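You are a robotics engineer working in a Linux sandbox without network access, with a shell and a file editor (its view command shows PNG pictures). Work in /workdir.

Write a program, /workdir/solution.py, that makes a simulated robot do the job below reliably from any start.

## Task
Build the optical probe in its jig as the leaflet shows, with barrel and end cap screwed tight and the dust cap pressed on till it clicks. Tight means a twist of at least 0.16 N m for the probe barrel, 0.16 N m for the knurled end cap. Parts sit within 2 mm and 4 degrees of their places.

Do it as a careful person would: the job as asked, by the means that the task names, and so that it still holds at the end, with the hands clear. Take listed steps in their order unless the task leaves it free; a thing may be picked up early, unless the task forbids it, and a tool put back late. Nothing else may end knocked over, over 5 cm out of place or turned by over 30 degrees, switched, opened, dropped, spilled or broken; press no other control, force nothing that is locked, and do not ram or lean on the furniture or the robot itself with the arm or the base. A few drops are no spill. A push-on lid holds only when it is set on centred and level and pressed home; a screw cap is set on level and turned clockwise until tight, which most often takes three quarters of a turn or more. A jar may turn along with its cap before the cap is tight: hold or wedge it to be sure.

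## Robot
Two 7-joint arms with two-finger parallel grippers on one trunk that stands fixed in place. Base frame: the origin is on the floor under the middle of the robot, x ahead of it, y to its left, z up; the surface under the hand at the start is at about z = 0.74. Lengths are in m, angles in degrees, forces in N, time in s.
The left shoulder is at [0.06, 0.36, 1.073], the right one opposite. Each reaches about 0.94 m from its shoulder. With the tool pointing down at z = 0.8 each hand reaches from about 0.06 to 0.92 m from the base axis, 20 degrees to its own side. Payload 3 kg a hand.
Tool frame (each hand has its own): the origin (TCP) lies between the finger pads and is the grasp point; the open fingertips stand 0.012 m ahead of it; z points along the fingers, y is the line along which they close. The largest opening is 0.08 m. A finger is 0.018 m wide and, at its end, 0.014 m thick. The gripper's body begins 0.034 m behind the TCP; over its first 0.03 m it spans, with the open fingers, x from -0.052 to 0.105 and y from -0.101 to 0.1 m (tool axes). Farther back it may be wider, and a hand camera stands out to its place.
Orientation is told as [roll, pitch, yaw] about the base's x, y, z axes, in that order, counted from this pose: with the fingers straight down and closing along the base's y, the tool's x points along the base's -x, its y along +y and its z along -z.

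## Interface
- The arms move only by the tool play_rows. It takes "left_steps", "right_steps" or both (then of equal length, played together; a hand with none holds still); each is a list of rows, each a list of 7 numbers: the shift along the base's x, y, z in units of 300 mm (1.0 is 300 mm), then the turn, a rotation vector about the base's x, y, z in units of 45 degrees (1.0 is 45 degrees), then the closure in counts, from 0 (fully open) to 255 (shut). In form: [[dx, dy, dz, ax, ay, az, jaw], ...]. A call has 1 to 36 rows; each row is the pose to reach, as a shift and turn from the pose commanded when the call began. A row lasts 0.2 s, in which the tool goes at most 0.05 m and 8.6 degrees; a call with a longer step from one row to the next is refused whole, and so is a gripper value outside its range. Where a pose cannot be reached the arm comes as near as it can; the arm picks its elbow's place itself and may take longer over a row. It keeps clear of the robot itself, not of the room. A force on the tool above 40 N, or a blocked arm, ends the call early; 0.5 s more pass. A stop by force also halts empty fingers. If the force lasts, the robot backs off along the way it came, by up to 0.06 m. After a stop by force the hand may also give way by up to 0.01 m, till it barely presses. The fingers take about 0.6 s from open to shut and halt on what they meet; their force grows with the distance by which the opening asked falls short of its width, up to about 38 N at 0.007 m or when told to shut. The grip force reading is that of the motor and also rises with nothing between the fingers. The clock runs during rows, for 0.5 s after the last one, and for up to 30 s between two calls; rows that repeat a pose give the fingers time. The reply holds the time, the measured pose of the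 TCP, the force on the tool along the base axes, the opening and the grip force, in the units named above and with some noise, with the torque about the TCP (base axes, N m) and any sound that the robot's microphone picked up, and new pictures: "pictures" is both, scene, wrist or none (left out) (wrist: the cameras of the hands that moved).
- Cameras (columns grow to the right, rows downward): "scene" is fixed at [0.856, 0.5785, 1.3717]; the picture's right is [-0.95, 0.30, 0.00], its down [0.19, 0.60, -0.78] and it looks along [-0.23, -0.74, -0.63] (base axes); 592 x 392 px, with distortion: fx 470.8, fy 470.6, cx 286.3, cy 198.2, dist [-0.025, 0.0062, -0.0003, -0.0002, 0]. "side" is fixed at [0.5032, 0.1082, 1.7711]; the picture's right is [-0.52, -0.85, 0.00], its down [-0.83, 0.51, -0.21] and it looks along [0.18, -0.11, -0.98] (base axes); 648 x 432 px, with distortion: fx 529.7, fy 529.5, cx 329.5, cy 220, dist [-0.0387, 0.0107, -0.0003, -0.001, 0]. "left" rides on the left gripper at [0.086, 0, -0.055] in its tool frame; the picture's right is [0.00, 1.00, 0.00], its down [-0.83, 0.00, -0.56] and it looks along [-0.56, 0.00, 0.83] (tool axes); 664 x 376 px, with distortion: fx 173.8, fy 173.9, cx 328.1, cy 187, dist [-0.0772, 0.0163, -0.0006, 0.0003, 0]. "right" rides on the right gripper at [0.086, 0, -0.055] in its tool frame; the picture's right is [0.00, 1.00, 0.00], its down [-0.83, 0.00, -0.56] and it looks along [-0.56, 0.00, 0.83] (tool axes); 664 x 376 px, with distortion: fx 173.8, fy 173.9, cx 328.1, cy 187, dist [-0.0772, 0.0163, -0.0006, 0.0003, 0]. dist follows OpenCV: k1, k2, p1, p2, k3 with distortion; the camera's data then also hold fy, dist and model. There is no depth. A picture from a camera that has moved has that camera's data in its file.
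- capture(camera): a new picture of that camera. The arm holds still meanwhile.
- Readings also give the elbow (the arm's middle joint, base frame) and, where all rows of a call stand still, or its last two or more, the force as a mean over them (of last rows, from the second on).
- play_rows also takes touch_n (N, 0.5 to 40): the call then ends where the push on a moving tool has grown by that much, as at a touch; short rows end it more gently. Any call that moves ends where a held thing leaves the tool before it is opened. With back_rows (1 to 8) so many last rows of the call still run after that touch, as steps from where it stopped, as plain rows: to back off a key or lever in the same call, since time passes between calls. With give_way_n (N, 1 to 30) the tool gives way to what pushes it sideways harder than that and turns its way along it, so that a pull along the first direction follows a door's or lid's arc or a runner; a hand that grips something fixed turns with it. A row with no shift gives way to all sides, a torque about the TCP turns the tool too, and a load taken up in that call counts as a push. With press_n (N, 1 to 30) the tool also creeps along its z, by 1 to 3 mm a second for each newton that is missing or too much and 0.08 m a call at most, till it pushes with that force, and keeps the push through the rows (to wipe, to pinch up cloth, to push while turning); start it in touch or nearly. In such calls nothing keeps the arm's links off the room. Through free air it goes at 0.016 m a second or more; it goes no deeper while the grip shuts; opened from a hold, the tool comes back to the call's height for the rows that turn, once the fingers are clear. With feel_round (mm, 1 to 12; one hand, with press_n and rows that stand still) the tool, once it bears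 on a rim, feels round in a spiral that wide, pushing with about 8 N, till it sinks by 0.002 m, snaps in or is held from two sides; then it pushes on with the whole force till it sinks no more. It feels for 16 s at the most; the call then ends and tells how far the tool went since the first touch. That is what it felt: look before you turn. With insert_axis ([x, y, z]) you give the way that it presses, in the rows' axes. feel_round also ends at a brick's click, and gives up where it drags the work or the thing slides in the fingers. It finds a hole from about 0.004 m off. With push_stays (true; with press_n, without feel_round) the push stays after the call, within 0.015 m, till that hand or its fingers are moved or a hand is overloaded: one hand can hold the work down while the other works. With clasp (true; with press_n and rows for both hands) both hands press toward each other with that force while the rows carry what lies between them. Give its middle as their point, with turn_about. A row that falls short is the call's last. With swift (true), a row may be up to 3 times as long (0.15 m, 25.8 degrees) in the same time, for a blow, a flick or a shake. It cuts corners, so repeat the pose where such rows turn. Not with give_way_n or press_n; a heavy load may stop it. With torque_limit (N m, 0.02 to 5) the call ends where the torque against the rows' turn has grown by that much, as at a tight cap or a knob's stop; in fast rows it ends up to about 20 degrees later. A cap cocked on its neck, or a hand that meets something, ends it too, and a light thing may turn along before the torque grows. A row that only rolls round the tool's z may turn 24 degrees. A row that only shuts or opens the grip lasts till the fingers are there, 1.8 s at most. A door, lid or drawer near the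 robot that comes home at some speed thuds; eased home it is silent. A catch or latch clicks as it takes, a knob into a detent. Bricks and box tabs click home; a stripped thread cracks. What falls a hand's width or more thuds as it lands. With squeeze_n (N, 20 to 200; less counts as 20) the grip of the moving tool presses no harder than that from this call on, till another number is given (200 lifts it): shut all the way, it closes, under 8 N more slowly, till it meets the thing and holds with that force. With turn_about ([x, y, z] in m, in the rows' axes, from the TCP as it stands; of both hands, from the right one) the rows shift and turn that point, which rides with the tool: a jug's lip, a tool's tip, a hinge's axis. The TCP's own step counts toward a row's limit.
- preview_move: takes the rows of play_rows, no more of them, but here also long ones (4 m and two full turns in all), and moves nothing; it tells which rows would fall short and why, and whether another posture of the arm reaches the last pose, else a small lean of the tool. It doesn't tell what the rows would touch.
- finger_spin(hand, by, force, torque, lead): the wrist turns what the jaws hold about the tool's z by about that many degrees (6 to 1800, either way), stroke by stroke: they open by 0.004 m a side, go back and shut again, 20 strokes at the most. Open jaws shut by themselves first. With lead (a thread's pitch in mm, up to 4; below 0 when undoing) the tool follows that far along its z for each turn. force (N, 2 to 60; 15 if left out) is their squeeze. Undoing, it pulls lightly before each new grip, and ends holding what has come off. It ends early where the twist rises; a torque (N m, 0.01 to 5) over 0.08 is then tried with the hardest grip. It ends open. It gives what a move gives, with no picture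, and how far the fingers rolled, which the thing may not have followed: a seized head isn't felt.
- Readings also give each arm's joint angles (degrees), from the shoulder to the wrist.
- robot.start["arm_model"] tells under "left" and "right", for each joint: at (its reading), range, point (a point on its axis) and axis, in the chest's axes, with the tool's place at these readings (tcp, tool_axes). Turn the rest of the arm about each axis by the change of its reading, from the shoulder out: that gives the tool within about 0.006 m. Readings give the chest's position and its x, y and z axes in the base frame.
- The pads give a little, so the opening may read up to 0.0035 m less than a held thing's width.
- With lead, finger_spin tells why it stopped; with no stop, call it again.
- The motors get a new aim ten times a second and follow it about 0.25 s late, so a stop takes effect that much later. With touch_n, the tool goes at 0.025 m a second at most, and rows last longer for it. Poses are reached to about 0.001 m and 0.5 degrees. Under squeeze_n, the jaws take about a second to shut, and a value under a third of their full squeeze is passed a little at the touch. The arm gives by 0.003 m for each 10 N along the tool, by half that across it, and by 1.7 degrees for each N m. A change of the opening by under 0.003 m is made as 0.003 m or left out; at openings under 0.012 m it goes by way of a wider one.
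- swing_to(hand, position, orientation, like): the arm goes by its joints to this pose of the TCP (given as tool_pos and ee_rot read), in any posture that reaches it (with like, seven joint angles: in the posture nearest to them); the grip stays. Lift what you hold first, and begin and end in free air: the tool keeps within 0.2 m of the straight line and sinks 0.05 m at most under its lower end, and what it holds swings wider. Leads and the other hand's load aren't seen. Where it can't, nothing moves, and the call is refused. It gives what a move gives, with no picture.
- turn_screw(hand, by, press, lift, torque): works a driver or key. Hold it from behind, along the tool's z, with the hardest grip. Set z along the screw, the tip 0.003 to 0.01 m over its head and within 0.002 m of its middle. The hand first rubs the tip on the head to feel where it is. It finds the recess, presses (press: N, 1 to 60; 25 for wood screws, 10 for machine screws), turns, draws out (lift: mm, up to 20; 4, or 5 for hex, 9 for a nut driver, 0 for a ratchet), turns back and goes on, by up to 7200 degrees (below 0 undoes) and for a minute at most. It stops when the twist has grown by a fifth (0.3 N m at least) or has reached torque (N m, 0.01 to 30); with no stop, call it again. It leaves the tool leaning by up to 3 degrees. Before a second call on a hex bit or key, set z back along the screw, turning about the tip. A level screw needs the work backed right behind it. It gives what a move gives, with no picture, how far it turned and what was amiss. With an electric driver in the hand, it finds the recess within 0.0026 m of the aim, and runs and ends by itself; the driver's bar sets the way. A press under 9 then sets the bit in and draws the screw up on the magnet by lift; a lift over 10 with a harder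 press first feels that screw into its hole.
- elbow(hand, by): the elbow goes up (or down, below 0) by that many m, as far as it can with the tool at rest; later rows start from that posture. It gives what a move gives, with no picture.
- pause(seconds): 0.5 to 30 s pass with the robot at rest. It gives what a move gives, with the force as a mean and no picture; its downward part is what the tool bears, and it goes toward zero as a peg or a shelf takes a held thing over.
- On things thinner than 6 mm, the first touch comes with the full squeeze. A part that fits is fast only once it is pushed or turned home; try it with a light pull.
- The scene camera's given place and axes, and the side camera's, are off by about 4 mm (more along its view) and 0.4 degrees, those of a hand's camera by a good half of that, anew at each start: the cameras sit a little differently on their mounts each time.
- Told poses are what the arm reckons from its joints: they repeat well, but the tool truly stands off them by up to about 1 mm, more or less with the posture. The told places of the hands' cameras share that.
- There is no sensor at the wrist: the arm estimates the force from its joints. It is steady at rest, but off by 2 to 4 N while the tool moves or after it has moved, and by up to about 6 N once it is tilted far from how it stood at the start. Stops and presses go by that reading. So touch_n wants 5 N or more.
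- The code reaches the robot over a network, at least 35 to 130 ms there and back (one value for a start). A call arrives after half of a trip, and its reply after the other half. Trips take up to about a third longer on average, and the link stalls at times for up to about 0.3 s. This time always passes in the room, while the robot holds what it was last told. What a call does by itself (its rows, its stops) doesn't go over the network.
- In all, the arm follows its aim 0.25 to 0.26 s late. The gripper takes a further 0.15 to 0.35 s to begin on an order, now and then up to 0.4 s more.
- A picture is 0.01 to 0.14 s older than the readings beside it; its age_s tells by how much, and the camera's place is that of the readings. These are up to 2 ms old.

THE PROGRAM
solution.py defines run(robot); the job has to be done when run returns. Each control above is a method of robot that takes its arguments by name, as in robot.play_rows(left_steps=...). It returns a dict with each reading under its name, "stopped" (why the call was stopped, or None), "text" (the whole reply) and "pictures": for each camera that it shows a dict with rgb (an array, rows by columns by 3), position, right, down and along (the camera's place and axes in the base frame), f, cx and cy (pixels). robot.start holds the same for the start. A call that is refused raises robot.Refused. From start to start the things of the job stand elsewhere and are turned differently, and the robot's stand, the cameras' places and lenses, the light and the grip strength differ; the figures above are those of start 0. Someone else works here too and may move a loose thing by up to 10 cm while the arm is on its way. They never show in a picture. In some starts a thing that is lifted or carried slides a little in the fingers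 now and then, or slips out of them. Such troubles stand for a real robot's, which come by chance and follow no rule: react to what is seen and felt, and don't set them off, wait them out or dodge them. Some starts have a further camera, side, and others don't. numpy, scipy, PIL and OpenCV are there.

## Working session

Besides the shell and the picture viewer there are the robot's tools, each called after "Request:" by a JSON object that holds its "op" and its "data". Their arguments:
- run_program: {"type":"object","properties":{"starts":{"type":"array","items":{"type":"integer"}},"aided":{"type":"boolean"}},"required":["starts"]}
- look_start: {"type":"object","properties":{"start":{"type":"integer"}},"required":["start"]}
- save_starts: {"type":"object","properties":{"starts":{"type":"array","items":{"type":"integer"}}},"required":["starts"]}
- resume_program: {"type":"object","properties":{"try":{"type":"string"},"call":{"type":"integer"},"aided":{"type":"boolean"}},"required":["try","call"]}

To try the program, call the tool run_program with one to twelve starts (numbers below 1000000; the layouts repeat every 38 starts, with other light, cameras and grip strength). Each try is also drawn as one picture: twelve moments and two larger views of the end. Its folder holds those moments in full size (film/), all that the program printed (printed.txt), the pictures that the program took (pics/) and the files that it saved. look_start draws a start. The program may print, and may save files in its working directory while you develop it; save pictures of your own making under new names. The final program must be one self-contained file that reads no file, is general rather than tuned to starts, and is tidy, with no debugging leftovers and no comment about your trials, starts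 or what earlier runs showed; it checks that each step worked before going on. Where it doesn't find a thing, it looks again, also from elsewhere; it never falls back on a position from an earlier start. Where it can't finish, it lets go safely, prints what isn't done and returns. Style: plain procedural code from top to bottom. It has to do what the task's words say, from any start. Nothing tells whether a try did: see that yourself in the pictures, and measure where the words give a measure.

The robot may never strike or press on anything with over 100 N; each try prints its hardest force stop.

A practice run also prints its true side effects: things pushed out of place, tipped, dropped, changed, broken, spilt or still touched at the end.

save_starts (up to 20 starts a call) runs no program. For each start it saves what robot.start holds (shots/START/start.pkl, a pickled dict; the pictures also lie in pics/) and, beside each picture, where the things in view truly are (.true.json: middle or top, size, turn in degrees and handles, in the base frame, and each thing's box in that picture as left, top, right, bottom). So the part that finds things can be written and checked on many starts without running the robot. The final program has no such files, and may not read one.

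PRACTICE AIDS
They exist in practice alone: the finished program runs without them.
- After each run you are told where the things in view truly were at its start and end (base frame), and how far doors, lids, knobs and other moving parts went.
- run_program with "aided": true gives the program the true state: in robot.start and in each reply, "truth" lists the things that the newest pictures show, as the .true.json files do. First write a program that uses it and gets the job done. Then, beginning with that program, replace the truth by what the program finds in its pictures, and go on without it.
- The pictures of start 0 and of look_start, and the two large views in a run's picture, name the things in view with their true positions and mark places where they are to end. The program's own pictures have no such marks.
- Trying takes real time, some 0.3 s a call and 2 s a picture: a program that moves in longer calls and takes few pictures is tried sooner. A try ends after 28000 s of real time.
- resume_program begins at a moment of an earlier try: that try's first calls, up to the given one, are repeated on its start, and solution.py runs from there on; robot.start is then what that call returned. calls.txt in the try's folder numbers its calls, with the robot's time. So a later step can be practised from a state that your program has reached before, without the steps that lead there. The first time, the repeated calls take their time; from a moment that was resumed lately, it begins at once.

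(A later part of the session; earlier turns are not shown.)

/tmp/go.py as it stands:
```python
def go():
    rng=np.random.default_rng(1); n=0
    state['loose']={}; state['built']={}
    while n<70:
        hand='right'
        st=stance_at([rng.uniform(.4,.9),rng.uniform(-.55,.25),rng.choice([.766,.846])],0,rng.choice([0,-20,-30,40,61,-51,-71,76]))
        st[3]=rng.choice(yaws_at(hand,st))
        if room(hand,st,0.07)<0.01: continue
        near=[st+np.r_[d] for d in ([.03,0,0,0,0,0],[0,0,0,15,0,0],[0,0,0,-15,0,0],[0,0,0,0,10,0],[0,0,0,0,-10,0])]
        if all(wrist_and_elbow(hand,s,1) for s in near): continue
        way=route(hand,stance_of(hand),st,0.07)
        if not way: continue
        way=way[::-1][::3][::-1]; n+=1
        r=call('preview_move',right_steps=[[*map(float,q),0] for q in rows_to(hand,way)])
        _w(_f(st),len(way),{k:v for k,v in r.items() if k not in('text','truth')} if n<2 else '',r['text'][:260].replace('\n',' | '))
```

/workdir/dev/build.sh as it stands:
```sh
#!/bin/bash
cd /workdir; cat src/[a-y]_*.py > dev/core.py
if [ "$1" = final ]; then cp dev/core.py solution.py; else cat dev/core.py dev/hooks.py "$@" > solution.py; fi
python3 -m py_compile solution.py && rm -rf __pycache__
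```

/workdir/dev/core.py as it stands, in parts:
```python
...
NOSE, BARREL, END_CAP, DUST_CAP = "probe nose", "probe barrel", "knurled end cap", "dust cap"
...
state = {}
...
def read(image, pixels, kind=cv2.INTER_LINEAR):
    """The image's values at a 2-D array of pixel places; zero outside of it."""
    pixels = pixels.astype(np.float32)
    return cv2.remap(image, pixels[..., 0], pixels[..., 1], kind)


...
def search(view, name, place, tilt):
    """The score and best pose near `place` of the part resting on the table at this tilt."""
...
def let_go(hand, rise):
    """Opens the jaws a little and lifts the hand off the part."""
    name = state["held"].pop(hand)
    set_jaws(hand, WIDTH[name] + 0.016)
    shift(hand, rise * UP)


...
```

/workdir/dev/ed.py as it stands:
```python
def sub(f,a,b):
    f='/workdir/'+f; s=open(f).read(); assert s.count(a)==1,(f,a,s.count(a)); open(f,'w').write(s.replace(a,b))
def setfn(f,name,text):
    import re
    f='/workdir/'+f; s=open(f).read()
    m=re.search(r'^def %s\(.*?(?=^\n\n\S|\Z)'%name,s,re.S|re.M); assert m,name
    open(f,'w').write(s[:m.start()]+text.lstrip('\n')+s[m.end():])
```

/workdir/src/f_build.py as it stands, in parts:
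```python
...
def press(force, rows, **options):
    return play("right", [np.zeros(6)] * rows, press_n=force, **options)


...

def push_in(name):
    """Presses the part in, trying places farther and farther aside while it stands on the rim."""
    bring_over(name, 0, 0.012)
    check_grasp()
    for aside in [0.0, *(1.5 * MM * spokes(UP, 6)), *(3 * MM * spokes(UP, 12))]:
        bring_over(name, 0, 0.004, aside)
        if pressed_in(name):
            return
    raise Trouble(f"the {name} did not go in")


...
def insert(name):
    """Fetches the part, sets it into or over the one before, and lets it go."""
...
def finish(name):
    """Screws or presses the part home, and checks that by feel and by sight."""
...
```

```bash
cd /workdir && cat dev/dust.py; python3 dev/dust.py runs/037 | tail -40; cat dev/resume.sh; cat dev/go.py; cat dev/hooks.py
```

```text
import glob,re,pickle,sys
for d in sorted(sum([glob.glob('/workdir/runs/%s*'%a) for a in sys.argv[1:]],[])):
    L=open(d+'/log.txt').read().split('\n')
    k=[i for i,l in enumerate(L) if 'push_in dust' in l]
    if not k: continue
    out=[]
    for l in L[k[-1]:]:
        m=re.search(r'togo (\S+).*F\[.*, (.*)\]',l)
        if m: out.append('togo%s/%sN'%(m[1],m[2]))
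        if "'snap'" in l: out.append('SNAP')
        if 'finish dust' in l: out.append('|')
        m=re.search(r'-> (-?[\d.e-]+) *$',l)
        if m: out.append('%.1f'%(1000*float(m[1])))
    v=sorted(glob.glob(d+'/v*.pkl'))[-1]; T={t['name']:t for t in pickle.load(open(v,'rb'))['dev']['truth']}
    t=T.get('dust cap',{}); e=T.get('knurled end cap',{})
    print(d[14:],*out,t.get('centre',[0]*3)[2],t.get('foot_top_z'),t.get('tilt'),e.get('foot_top_z'))
#!/bin/bash
# usage: resume.sh runs/xxx/v187.pkl [python statement to run instead of build_all()]
cd /workdir
python3 - "$@" <<'P'
import sys,pickle,base64
p=pickle.load(open(sys.argv[1],'rb')); st=p['dev']['state'] if 'dev' in p else p
body=open(sys.argv[2]).read() if len(sys.argv)>2 and sys.argv[2].endswith('.py') else 'def go(): '+(sys.argv[2] if len(sys.argv)>2 else 'build()')
open('dev/_resume.py','w').write('''
%s
def run(robot):
    import base64
    state.update(_pk.loads(base64.b64decode(%r)))
    state.update(robot=robot, now=dict(robot.start)); state.setdefault('failed', []); state.setdefault('clicked', False)
    go()
'''%(body,base64.b64encode(pickle.dumps(st))))
P
dev/build.sh dev/_resume.py
def go():
    for k in range(1):
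        v=look('right'); _w('now', _st(), _T['red aperture stop'], _T.get('spacer tube'), _T.get('blue lens cell'))


# ================================================================ development hooks
import pickle as _pk, time as _time, functools as _ft, sys as _sys
np.set_printoptions(suppress=True, precision=4, linewidth=200)
_log = open('log.txt', 'w'); _depth = [0]; _T = {}; _n = [0]
def _w(*a): print('%7.1f %3d' % (state['now']['t'], _n[0]), '  ' * _depth[0], *a, file=_log, flush=True)
def _f(v):
    if isinstance(v, dict): return '<view>' if 'rgb' in v else '{..}'
    if isinstance(v, (tuple, list)): return '(' + ' '.join(_f(x) for x in v[:6]) + ')'
    if isinstance(v, np.ndarray): return '[' + ' '.join('%.4g' % round(float(x), 4) for x in v.ravel()[:6]) + ']'
    if isinstance(v, float): return '%.4g' % v
    return str(v)
def _wrap(name, after=None):
    fn = globals()[name]
    def w(*a, **k):
        if name in ('insert', 'finish', 'make_safe', 'push_in', 'put_down'): _pk.dump({k: v for k, v in state.items() if k not in ('robot', 'now')}, open('s%03d.pkl' % _n[0], 'wb'))
        _w(name, *map(_f, a), *(f'{x}={y}' for x, y in k.items())); _depth[0] += 1
        try: r = fn(*a, **k)
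        except Trouble as t:
            if not getattr(t, 'told', 0): _w('TROUBLE', t); t.told = 1
            raise
        finally: _depth[0] -= 1
        extra = after(r, *a) if after else ''
        if r is not None and not isinstance(r, dict) or extra: _w('  ->', _f(r) if not isinstance(r, dict) else '', extra)
        return r
    globals()[name] = w
_call = call
def call(control, **a):
    r = _call(control, **a); _n[0] += 1
    for t in r.get('truth') or []: _T[t['name']] = t
    if control == 'capture' and a['camera'] in SIDE:
        p = dict(r['pictures'][a['camera']]); h = a['camera']
        p['dev'] = dict(hand=h, tool=tool(h), opening=opening_of(h), truth=r.get('truth'), by=_sys._getframe(2).f_code.co_name,
                        state={k: (dict(v) if isinstance(v, dict) else v) for k, v in state.items() if k not in ('robot', 'now')})
        del p['rgb']; _pk.dump(p, open('v%03d.pkl' % _n[0], 'wb'))
    if 'ound' in r['text'] or 'click' in r['text'] or 'thud' in r['text']: _w('  SOUND', [l for l in r['text'].split('\n') if 'ound' in l or 'click' in l or 'thud' in l])
    snd = {k: v for k, v in r.items() if 'sound' in k or 'heard' in k}
    if r.get('stopped') and 'as much as was asked' not in r['stopped'] or snd: _w('  !', control, (r.get('stopped') or '')[:150], snd or '')
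    if 'left the tool' in (r.get('stopped') or ''): _w('  slip at', _st('left'), _st('right'))
    if control == 'elbow': _w('  elbow', a['hand'], r[a['hand'] + '_elbow'], _f(stance_of(a['hand'])))
    if control == 'finger_spin': _w('  spin', r['fingers rolled'], r['strokes'], _st())
    return r
def _err(name, pose):
    t = _T.get(name)
    if not t or pose is None: return ''
    return 'truth err %s tilt %s/%.0f' % (((middle(name, pose) - t['centre']) * 1000).round(1), t['tilt'], angle_between(pose[1], UP)) + (' az %.0f' % wrapped(bearing(pose[1]) - t['yaw']) if t['tilt'] > 20 else '')
def _st(h='right'): return '%s F%s o=%.4f' % (_f(stance_of(h)), state['now'][h + '_contact_force'], opening_of(h))
_after = dict(locate=lambda r, n: _err(n, r), survey=lambda r: ' '.join(n.split()[-2][:4] + ':' + ('%.0f' % (1000 * apart(middle(n, state['loose'][n]), _T[n]['centre'])) if n in _T else 'ok') if n in state['loose'] else n + ':MISSING' for n in ORDER),
              measure_jig=lambda r: '%s %.1f %s' % (state['jig'], state['socket yaw'], (state['error']['right'] * 1000).round(1)),
              take=lambda r, h, n, s: 'grasp %s o=%.4f' % (_f(state['grasp']), opening_of(h)),
              check_grasp=lambda r, h='right': 'slid %s ' % ((state['grasp'][0] - [0, 0, GRIP[state['held'][h]] * MM]) * 1000).round(1) + _err(state['held'][h], held_pose(h)), press=lambda r, *a: 'togo %.1f %s' % (1000 * left_to_go(state['held']['right']), _st()) if 'right' in state['held'] else _st(),
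              hex_yaw=lambda r: 'truth %.1f' % wrapped(state['socket yaw'] - _T[NOSE]['yaw'] + stance_of('right')[3], 60) if NOSE in _T else '',
              finish=lambda r, n: 'off %s %s' % (((state['built'][n][0] - state['jig'])[:2] * 1000).round(2), _err(n, state['built'][n])))
for _name in 'survey measure_jig hunt locate take check_grasp key_in put_down move_aside fetch push_in pressed_in press hex_yaw insert finish make_safe screw take_off feel_top review_stack wiggle'.split():
    if _name in globals(): _wrap(_name, _after.get(_name))
_route = route
def route(hand, start, goal, opening, load=(), ease=0):
    r = _route(hand, start, goal, opening, load, ease)
    if r is None and _sys._getframe(1).f_code.co_name == 'go_round':
        z = max(start[2], goal[2]) + 0.03
        _w('NO ROUTE', hand, _f(start), _f(goal), np.array([room(hand, s, opening, load, 0.06, ease=0) for s in through([raised(start, z - start[2]), raised(goal, z - goal[2])], 0.04)]).round(3))
    return r
```

```bash
cd /workdir && ls runs/037_start27 | tail -30; tail -70 runs/037_start27/log.txt | cut -c1-220
```

```text
v199.pkl
v211.pkl
v225.pkl
v227.pkl
v230.pkl
v239.pkl
v252.pkl
v255.pkl
v258.pkl
v267.pkl
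v279.pkl
v281.pkl
v283.pkl
v286.pkl
v298.pkl
v312.pkl
v314.pkl
v318.pkl
v336.pkl
v339.pkl
v344.pkl
v367.pkl
v369.pkl
v372.pkl
v384.pkl
v404.pkl
v406.pkl
v409.pkl
v422.pkl
v443.pkl
  633.1 353    screw probe barrel 1
  705.5 357        spin 900.0 7 [0.6599 -0.1495 0.8971 -0.1993 -0.1 0.4] F[2.9, 2.0, -0.8] o=0.0737
  733.7 358        ! finger_spin the twist at the wrist rose to the torque asked for 
  733.7 358        spin 171.0 4 [0.6599 -0.149 0.8969 50.6 0 0.2] F[3.5, 1.2, 1.2] o=0.0735
  737.9 361      -> True 
  737.9 361    feel_top probe barrel 8
  740.6 363      press 8 12
  743.6 364        -> None [0.6587 -0.1503 0.9226 0.2 -0.4 0] F[1.8, -0.6, 8.6] o=0.0302
  744.5 365      -> 0.0006 
  745.9 367    -> None off [-0.23  0.57] truth err [-1.3 -0.1  0.5] tilt 0/0
  745.9 367  insert knurled end cap
  745.9 367    fetch knurled end cap
  745.9 367      locate knurled end cap
  749.8 369        -> ([0.5028 -0.1987 0.74] [0 0 1]) truth err [-0.2 -0.7  0. ] tilt 0/0
  749.8 369      take right knurled end cap [0.5028 -0.1987 0.76 5.014 0 0]
  762.7 378        -> None grasp ([0.0004 -0 0.0208] [-0.007 0 -1]) o=0.0498
  762.7 378    push_in knurled end cap
  772.3 383      check_grasp
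  772.3 384        ->  slid [ 0.4 -1.3  0.8] truth err [-0.3 -0.4  0.4] tilt 0/0
  776.1 387      pressed_in knurled end cap
  776.1 387        press 10 12
  779.0 388          -> None togo -0.0 [0.6598 -0.1486 0.9273 0.1 -0.5 0] F[2.3, -0.6, 10.0] o=0.0496
  779.0 388        -> True 
  781.7 390  finish knurled end cap
  781.7 390    screw knurled end cap 1
  854.6 394        spin 900.0 7 [0.6601 -0.1495 0.9219 -0.3972 0.8 -0.2] F[3.1, 1.3, -0.5] o=0.0748
  882.8 395        ! finger_spin the twist at the wrist rose to the torque asked for 
  882.8 395        spin 165.0 4 [0.6607 -0.1487 0.9211 54.29 0.6001 0.8] F[3.1, 1.5, 0.8] o=0.0756
  887.2 398      -> True 
  887.2 398    feel_top knurled end cap 8
  889.9 400      press 8 12
  892.9 401        -> None [0.6593 -0.1497 0.9365 -0.1 0 0] F[1.8, 1.7, 7.8] o=0.0298
  893.8 402      -> 0.0005 
  895.2 404    -> None off [-0.15  0.22] truth err [-1.2 -0.4  0. ] tilt 0/0
  895.2 404  insert dust cap
  895.2 404    fetch dust cap
  895.2 404      locate dust cap
  898.4 406        -> ([0.75 -0.3804 0.74] [0 0 1]) truth err [-1.  -0.4  0. ] tilt 0/0
  898.4 406      take right dust cap [0.75 -0.3804 0.756 -1.694 0 0]
  910.4 415        -> None grasp ([-0.0006 0 0.0162] [0 -0 -1]) o=0.0168
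  910.4 415    push_in dust cap
  922.1 421      check_grasp
  922.1 422        ->  slid [-0.6 -2.1  0.2] truth err [-1.5 -1.3 -0.2] tilt 1/1
  925.9 425      pressed_in dust cap
  925.9 425        press 10 14
  929.2 426          -> None togo -1.6 [0.6587 -0.1483 0.9406 -0.2986 -0.4 0.2] F[1.3, -0.2, 9.6] o=0.0168
  929.2 426        -> True 
  931.0 427      ! play_rows  {'heard': 'snap'}
  931.9 428  finish dust cap
  931.9 428    feel_top dust cap 28
  934.4 430      press 28 25
  939.9 431        -> None [0.6611 -0.1498 0.9581 -0.2014 -0.8 -0.1] F[0.3, 0.1, 29.6] o=0.0000
  940.9 432      -> 0.0021 
  940.9 432    TROUBLE the dust cap is not home
  940.9 432  make_safe
  940.9 432  review_stack dust cap
  940.9 432    feel_top dust cap 8 0.05
  946.4 435      press 8 25
  951.9 436        -> None [0.6598 -0.15 0.958 0.2005 -0.1 0.3] F[1.7, 1.9, 8.1] o=0.0000
  952.8 437      -> 0.002 
  952.8 437    -> True 
  952.8 437  finish dust cap
  952.8 437    feel_top dust cap 28
  954.9 439      press 28 25
  960.4 440        -> None [0.6611 -0.1498 0.9577 0.2 -0.4 0] F[-0.6, 0.3, 27.2] o=0.0000
  961.4 441      -> 0.0017 
  962.8 443    -> None off [0.31 0.4 ] truth err [-0.7 -0.2 -1. ] tilt 0/0
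  962.8 443  make_safe
  964.2 444    elbow left [-0.0919, 0.2789, 1.3502] [0.3298 0.3805 1.33 0.1 -0.1 0]
  965.3 445  make_safe
```

```bash
cd /workdir && python3 dev/dust.py 037 035 | cut -c1-200; sed -n 420,430p runs/037_start27/calls.txt | cut -c1-250; ls runs/037_start27/s*.pkl | tail -5
```

```text
035_start10 togo1.6/9.7N | SNAP 0.5 0.934 [0.924, 0.944] 0 [0.902, 0.936]
035_start11 SNAP togo0.1/9.3N | 0.3 0.934 [0.924, 0.944] 0 [0.902, 0.936]
035_start13 SNAP togo0.1/9.7N | -0.3 0.934 [0.924, 0.944] 0 [0.902, 0.936]
035_start15 togo1.1/10.0N | SNAP -0.0 0.934 [0.924, 0.944] 0 [0.902, 0.936]
035_start17 togo0.8/10.1N | SNAP 0.3 0.934 [0.924, 0.944] 0 [0.902, 0.936]
035_start19 togo0.8/10.7N | SNAP 0.3 0.934 [0.924, 0.944] 0 [0.902, 0.936]
035_start20 SNAP togo0.3/9.0N | -0.2 0.934 [0.924, 0.944] 0 [0.902, 0.936]
035_start52 SNAP togo0.2/9.0N | 0.8 0.934 [0.924, 0.944] 0 [0.902, 0.936]
035_start67 SNAP togo0.3/10.3N | -0.0 0.934 [0.924, 0.944] 0 [0.902, 0.936]
035_start8 togo1.0/9.6N SNAP | 1.1 0.935 [0.925, 0.945] 0 [0.902, 0.936]
035_start9 SNAP togo0.1/9.7N | 0.4 0.934 [0.924, 0.944] 0 [0.902, 0.936]
037_start18 togo9.7/10.3N SNAP togo-1.7/9.9N | 1.2 0.934 [0.924, 0.944] 0 [0.902, 0.936]
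037_start22 SNAP togo-1.6/9.8N | 0.6 0.934 [0.924, 0.944] 0 [0.902, 0.936]
037_start23 togo-1.0/10.4N SNAP | 1.7 0.935 [0.925, 0.945] 0 [0.902, 0.936]
037_start24 SNAP togo-2.0/9.0N | 0.4 0.934 [0.924, 0.944] 0 [0.902, 0.936]
037_start25 togo-1.3/9.6N SNAP | 1.7 0.935 [0.925, 0.945] 0 [0.902, 0.936]
037_start26 SNAP togo-1.8/9.8N | 0.5 0.934 [0.924, 0.944] 0 [0.902, 0.936]
037_start27 togo-1.6/9.6N SNAP | 2.1 2.0 | 1.7 0.935 [0.925, 0.945] 0 [0.902, 0.936]
037_start28 togo9.6/9.1N SNAP togo-2.0/10.1N | 0.1 0.934 [0.924, 0.944] 0 [0.902, 0.936]
037_start30 SNAP togo-2.0/8.2N | 0.4 0.934 [0.924, 0.944] 0 [0.902, 0.936]
037_start31 togo-0.1/8.5N | SNAP 0.4 0.934 [0.924, 0.944] 0 [0.902, 0.936]
037_start32 SNAP togo-1.9/9.7N | 0.1 0.934 [0.924, 0.944] 0 [0.902, 0.936]
420 920.9 s play_rows
421 922.1 s play_rows
422 922.1 s capture
423 923.6 s play_rows
424 924.7 s play_rows
425 925.9 s play_rows
426 929.2 s play_rows
427 931.0 s play_rows
428 931.9 s play_rows
429 933.2 s play_rows
430 934.4 s play_rows
runs/037_start27/s428.pkl
runs/037_start27/s432.pkl
runs/037_start27/s437.pkl
runs/037_start27/s443.pkl
runs/037_start27/s445.pkl
```

```bash
cd /workdir && python3 - <<'P'
import sys; sys.path.insert(0,'dev')
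from ed import *
sub('src/f_build.py','''        push_in(name)
    let_go("right", 0.03)''','''        push_in(name)
    if name == DUST_CAP and not state["clicked"]:
        press(25, 15)
    let_go("right", 0.03)''')
P
ls runs/037_start27/s4*.pkl runs/037_start23/s*.pkl | tail -14; grep -n "push_in dust" runs/037_start2[357]/log.txt
cat > dev/go.py <<'P'
def go():
    name=DUST_CAP
    push_in(name)
    if name == DUST_CAP and not state["clicked"]:
        press(25, 15)
    let_go("right", 0.03)
    finish(name)
P
dev/resume.sh runs/037_start27/s415.pkl dev/go.py
```

```text
runs/037_start23/s358.pkl
runs/037_start23/s373.pkl
runs/037_start23/s387.pkl
runs/037_start23/s398.pkl
runs/037_start23/s406.pkl
runs/037_start23/s412.pkl
runs/037_start23/s414.pkl
runs/037_start27/s404.pkl
runs/037_start27/s415.pkl
runs/037_start27/s428.pkl
runs/037_start27/s432.pkl
runs/037_start27/s437.pkl
runs/037_start27/s443.pkl
runs/037_start27/s445.pkl
runs/037_start23/log.txt:248:  924.0 398    push_in dust cap
runs/037_start25/log.txt:233:  827.3 372    push_in dust cap
runs/037_start27/log.txt:246:  910.4 415    push_in dust cap
```

Request:
{"op": "resume_program", "data": {"try": "037_start27", "call": 415, "aided": true}}

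```text
start 27: the program ran to its end; ended at 942 s after 19 calls; force stops 0; side effects: none; picture: runs/038_start27/film.png
truly, at the start (base frame, m): probe nose middle [0.537, -0.104, 0.764], turned -101.0 degrees; blue lens cell middle [0.657, -0.373, 0.751], turned -124.0 degrees; spacer tube middle [0.817, 0.197, 0.753], turned 63.0 degrees; red aperture stop middle [0.758, -0.466, 0.749], turned 109.0 degrees; green lens cell middle [0.453, -0.084, 0.75], turned -45.0 degrees; black baffle ring middle [0.511, -0.497, 0.749], turned 146.0 degrees; purple filter cell middle [0.68, -0.034, 0.749], turned -50.0 degrees; pressure ring middle [0.774, -0.111, 0.749], turned 34.0 degrees; probe barrel middle [0.652, 0.056, 0.765], turned -14.0 degrees; knurled end cap middle [0.503, -0.198, 0.757], turned -180.0 degrees; dust cap middle [0.767, -0.178, 0.75], turned -127.0 degrees; probe leaflet middle [0.953, -0.14, 0.873], turned -92.0 degrees
truly, at the end (base frame, m): probe nose middle [0.66, -0.15, 0.776], turned -90.0 degrees; blue lens cell middle [0.66, -0.15, 0.806], turned -122.0 degrees; spacer tube middle [0.66, -0.15, 0.824], turned 65.0 degrees; red aperture stop middle [0.66, -0.15, 0.84], turned 104.0 degrees; green lens cell middle [0.66, -0.15, 0.853], turned -49.0 degrees; black baffle ring middle [0.66, -0.15, 0.867], turned 149.0 degrees; purple filter cell middle [0.66, -0.15, 0.879], turned -166.0 degrees; pressure ring middle [0.66, -0.149, 0.892], turned 24.0 degrees; probe barrel middle [0.66, -0.15, 0.85], turned 55.0 degrees; knurled end cap middle [0.66, -0.15, 0.919], turned 172.0 degrees; dust cap middle [0.66, -0.15, 0.934], turned -66.0 degrees; probe leaflet middle [0.953, -0.14, 0.873], turned -92.0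 degrees
```

```bash
cd /workdir && cat runs/038_start27/log.txt | cut -c1-200; cat runs/038_start27/printed.txt
```

```text
  910.4   0  push_in dust cap
  919.6   4    check_grasp
  919.6   5      ->  slid [-0.6 -2.8  0.2] truth err [-1.3 -2.3 -0.7] tilt 0/0
  925.5  10    pressed_in dust cap
  925.5  10      press 10 15
  929.1  11          ! play_rows  {'heard': 'snap'}
  929.1  11        -> None togo -2.3 [0.6589 -0.1478 0.9399 -0.099 -0.3 0.2] F[2.2, -1.6, 9.8] o=0.0168
  929.1  11      -> True 
  931.8  13  finish dust cap
  931.8  13    feel_top dust cap 28
  934.3  15      press 28 25
  939.8  16        -> None [0.6613 -0.1498 0.9566 0.5042 -0.8 0.3] F[0.1, 0.1, 28.0] o=0.0000
  940.8  17      -> 0.0006 
  942.1  19    -> None off [ 0.37 -0.07] truth err [-0.7 -0.7  0. ] tilt 0/0
```

```bash
cd /workdir && python3 - <<'P'
import glob,re
import numpy as np
rows={}
for d in sorted(glob.glob('runs/037_*')):
    name=None
    for l in open(d+'/log.txt'):
        m=re.search(r'push_in (.*)',l)
        if m: name=m[1].strip()
        if 'key_in' in l: name='nose'
        m=re.search(r'slid \[(.*?)\] truth err \[(.*?)\]',l)
        if m:
            s=np.array(m[1].split(),float); e=np.array(m[2].split(),float)
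            rows.setdefault(name,[]).append((int(d[14:]),s[1],e[1],e[0]))
for n,r in rows.items():
    a=np.array(r)
    print(n.ljust(20),len(a),'slid y %.2f+-%.2f  err y %.2f+-%.2f   err without %.2f+-%.2f  err x %.2f+-%.2f'%(a[:,1].mean(),a[:,1].std(),a[:,2].mean(),a[:,2].std(),(a[:,2]-a[:,1]).mean(),(a[:,2]-a[:,1]).std(),a[:,3].mean(),a[:,3].std()))
print(np.array(rows['dust cap']))
print(np.array(rows['knurled end cap']))
P
```

```text
nose                 24 slid y -0.05+-1.20  err y -0.20+-1.22   err without -0.15+-0.52  err x -0.01+-1.22
blue lens cell       12 slid y -0.06+-1.14  err y -0.20+-1.07   err without -0.14+-0.42  err x -0.14+-1.41
spacer tube          12 slid y -0.07+-1.14  err y -0.23+-1.13   err without -0.16+-0.41  err x 0.17+-1.38
red aperture stop    12 slid y -0.02+-1.36  err y -0.25+-1.20   err without -0.23+-0.53  err x -0.12+-1.45
green lens cell      12 slid y -0.09+-1.28  err y -0.07+-1.20   err without 0.02+-0.41  err x -0.34+-1.56
black baffle ring    12 slid y 0.12+-1.14  err y -0.04+-1.22   err without -0.16+-0.42  err x 0.35+-1.34
purple filter cell   12 slid y 0.04+-1.17  err y -0.23+-1.22   err without -0.27+-0.47  err x -0.11+-1.25
pressure ring        12 slid y 0.10+-1.34  err y -0.08+-1.36   err without -0.18+-0.48  err x 0.12+-1.34
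probe barrel         12 slid y -0.04+-0.99  err y -0.18+-1.23   err without -0.14+-0.66  err x -0.34+-1.50
knurled end cap      11 slid y 0.14+-1.06  err y -0.08+-1.15   err without -0.22+-0.46  err x 0.48+-1.38
dust cap             13 slid y -0.45+-2.35  err y -0.84+-2.39   err without -0.38+-0.51  err x 0.18+-1.65
[[18.  -3.4 -3.6 -1.2]
 [18.  -0.7 -1.  -0.7]
 [22.  -2.8 -3.5  0.3]
 [23.   2.6  2.   0.7]
 [24.  -1.8 -2.1 -1. ]
 [25.   2.3  2.7  1.9]
 [26.   2.3  1.1  1.6]
 [27.  -2.1 -1.3 -1.5]
 [28.  -3.2 -4.2  2.5]
 [28.  -0.6 -1.4  2.8]
 [30.   2.3  1.9  0.3]
 [31.  -3.  -3.4 -3.1]
 [32.   2.2  1.9 -0.2]]
[[18.  -0.  -0.2 -0.6]
 [22.  -1.5 -2.5  1.4]
 [23.   1.5  1.6  1.1]
 [24.  -0.7 -1.2 -1.2]
 [25.   0.3  0.4  2.8]
 [26.   0.5  0.1  1.4]
 [27.  -1.3 -0.4 -0.3]
 [28.  -0.2 -0.6  2.2]
 [30.   1.7  1.1  0.1]
 [31.  -0.4 -0.6 -1.9]
 [32.   1.6  1.4  0.3]]
```

```bash
cd /workdir && python3 - <<'P'
import glob,re,pickle
import numpy as np
for d in sorted(glob.glob('runs/037_*')):
    name=None; S=[];E=[];F=[]
    L=open(d+'/log.txt').read().split('\n')
    for i,l in enumerate(L):
        m=re.search(r'push_in (.*)',l)
        if m: name=m[1].strip()
        m=re.search(r'slid \[(.*?)\] truth err \[(.*?)\]',l)
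        if m and name and name!='dust cap':
            S.append(np.array(m[1].split(),float)); E.append(np.array(m[2].split(),float))
        m=re.search(r'off \[(.*?)\] truth err \[(.*?)\]',l)
        if m: F.append(np.array(m[2].split(),float))
    S,E,F=map(np.array,(S,E,F))
    print(d[14:],'slid y %.2f  held err xy %s  (y without %.2f) seen-in-seat err xy %s   misalign with %.2f without %.2f'%(S[:,1].mean(),E[:,:2].mean(0).round(2),(E[:,1]-S[:,1]).mean(),F[:,:2].mean(0).round(2),E[:,1].mean()-F[:,1].mean(),(E[:,1]-S[:,1]).mean()-F[:,1].mean()))
P
```

```text
18 slid y 0.12  held err xy [-0.93  0.08]  (y without -0.04) seen-in-seat err xy [-0.95 -0.25]   misalign with 0.33 without 0.21
21 slid y -1.61  held err xy [ 0.04 -1.52]  (y without 0.09) seen-in-seat err xy [-0.04 -1.67]   misalign with 0.14 without 1.75
22 slid y -1.89  held err xy [ 0.08 -2.26]  (y without -0.37) seen-in-seat err xy [ 0.31 -1.88]   misalign with -0.37 without 1.52
23 slid y 1.56  held err xy [0.82 1.43]  (y without -0.12) seen-in-seat err xy [0.78 1.05]   misalign with 0.38 without -1.18
24 slid y -0.70  held err xy [-1.47 -1.09]  (y without -0.39) seen-in-seat err xy [-1.55 -0.59]   misalign with -0.50 without 0.20
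25 slid y 0.28  held err xy [2.17 0.5 ]  (y without 0.22) seen-in-seat err xy [1.95 0.39]   misalign with 0.11 without -0.17
26 slid y 0.57  held err xy [ 1.33 -0.04]  (y without -0.61) seen-in-seat err xy [ 1.31 -0.35]   misalign with 0.31 without -0.26
27 slid y -1.31  held err xy [-0.93 -0.68]  (y without 0.63) seen-in-seat err xy [-1.03 -0.56]   misalign with -0.11 without 1.20
28 slid y -0.10  held err xy [ 2.04 -0.92]  (y without -0.82) seen-in-seat err xy [ 2.17 -1.12]   misalign with 0.20 without 0.30
30 slid y 1.54  held err xy [-0.14  1.09]  (y without -0.46) seen-in-seat err xy [-0.05  1.35]   misalign with -0.27 without -1.81
31 slid y -0.19  held err xy [-2.46 -0.32]  (y without -0.13) seen-in-seat err xy [-2.1  -0.11]   misalign with -0.21 without -0.02
32 slid y 1.69  held err xy [-0.49  1.74]  (y without 0.06) seen-in-seat err xy [-0.51  1.66]   misalign with 0.08 without -1.61
```

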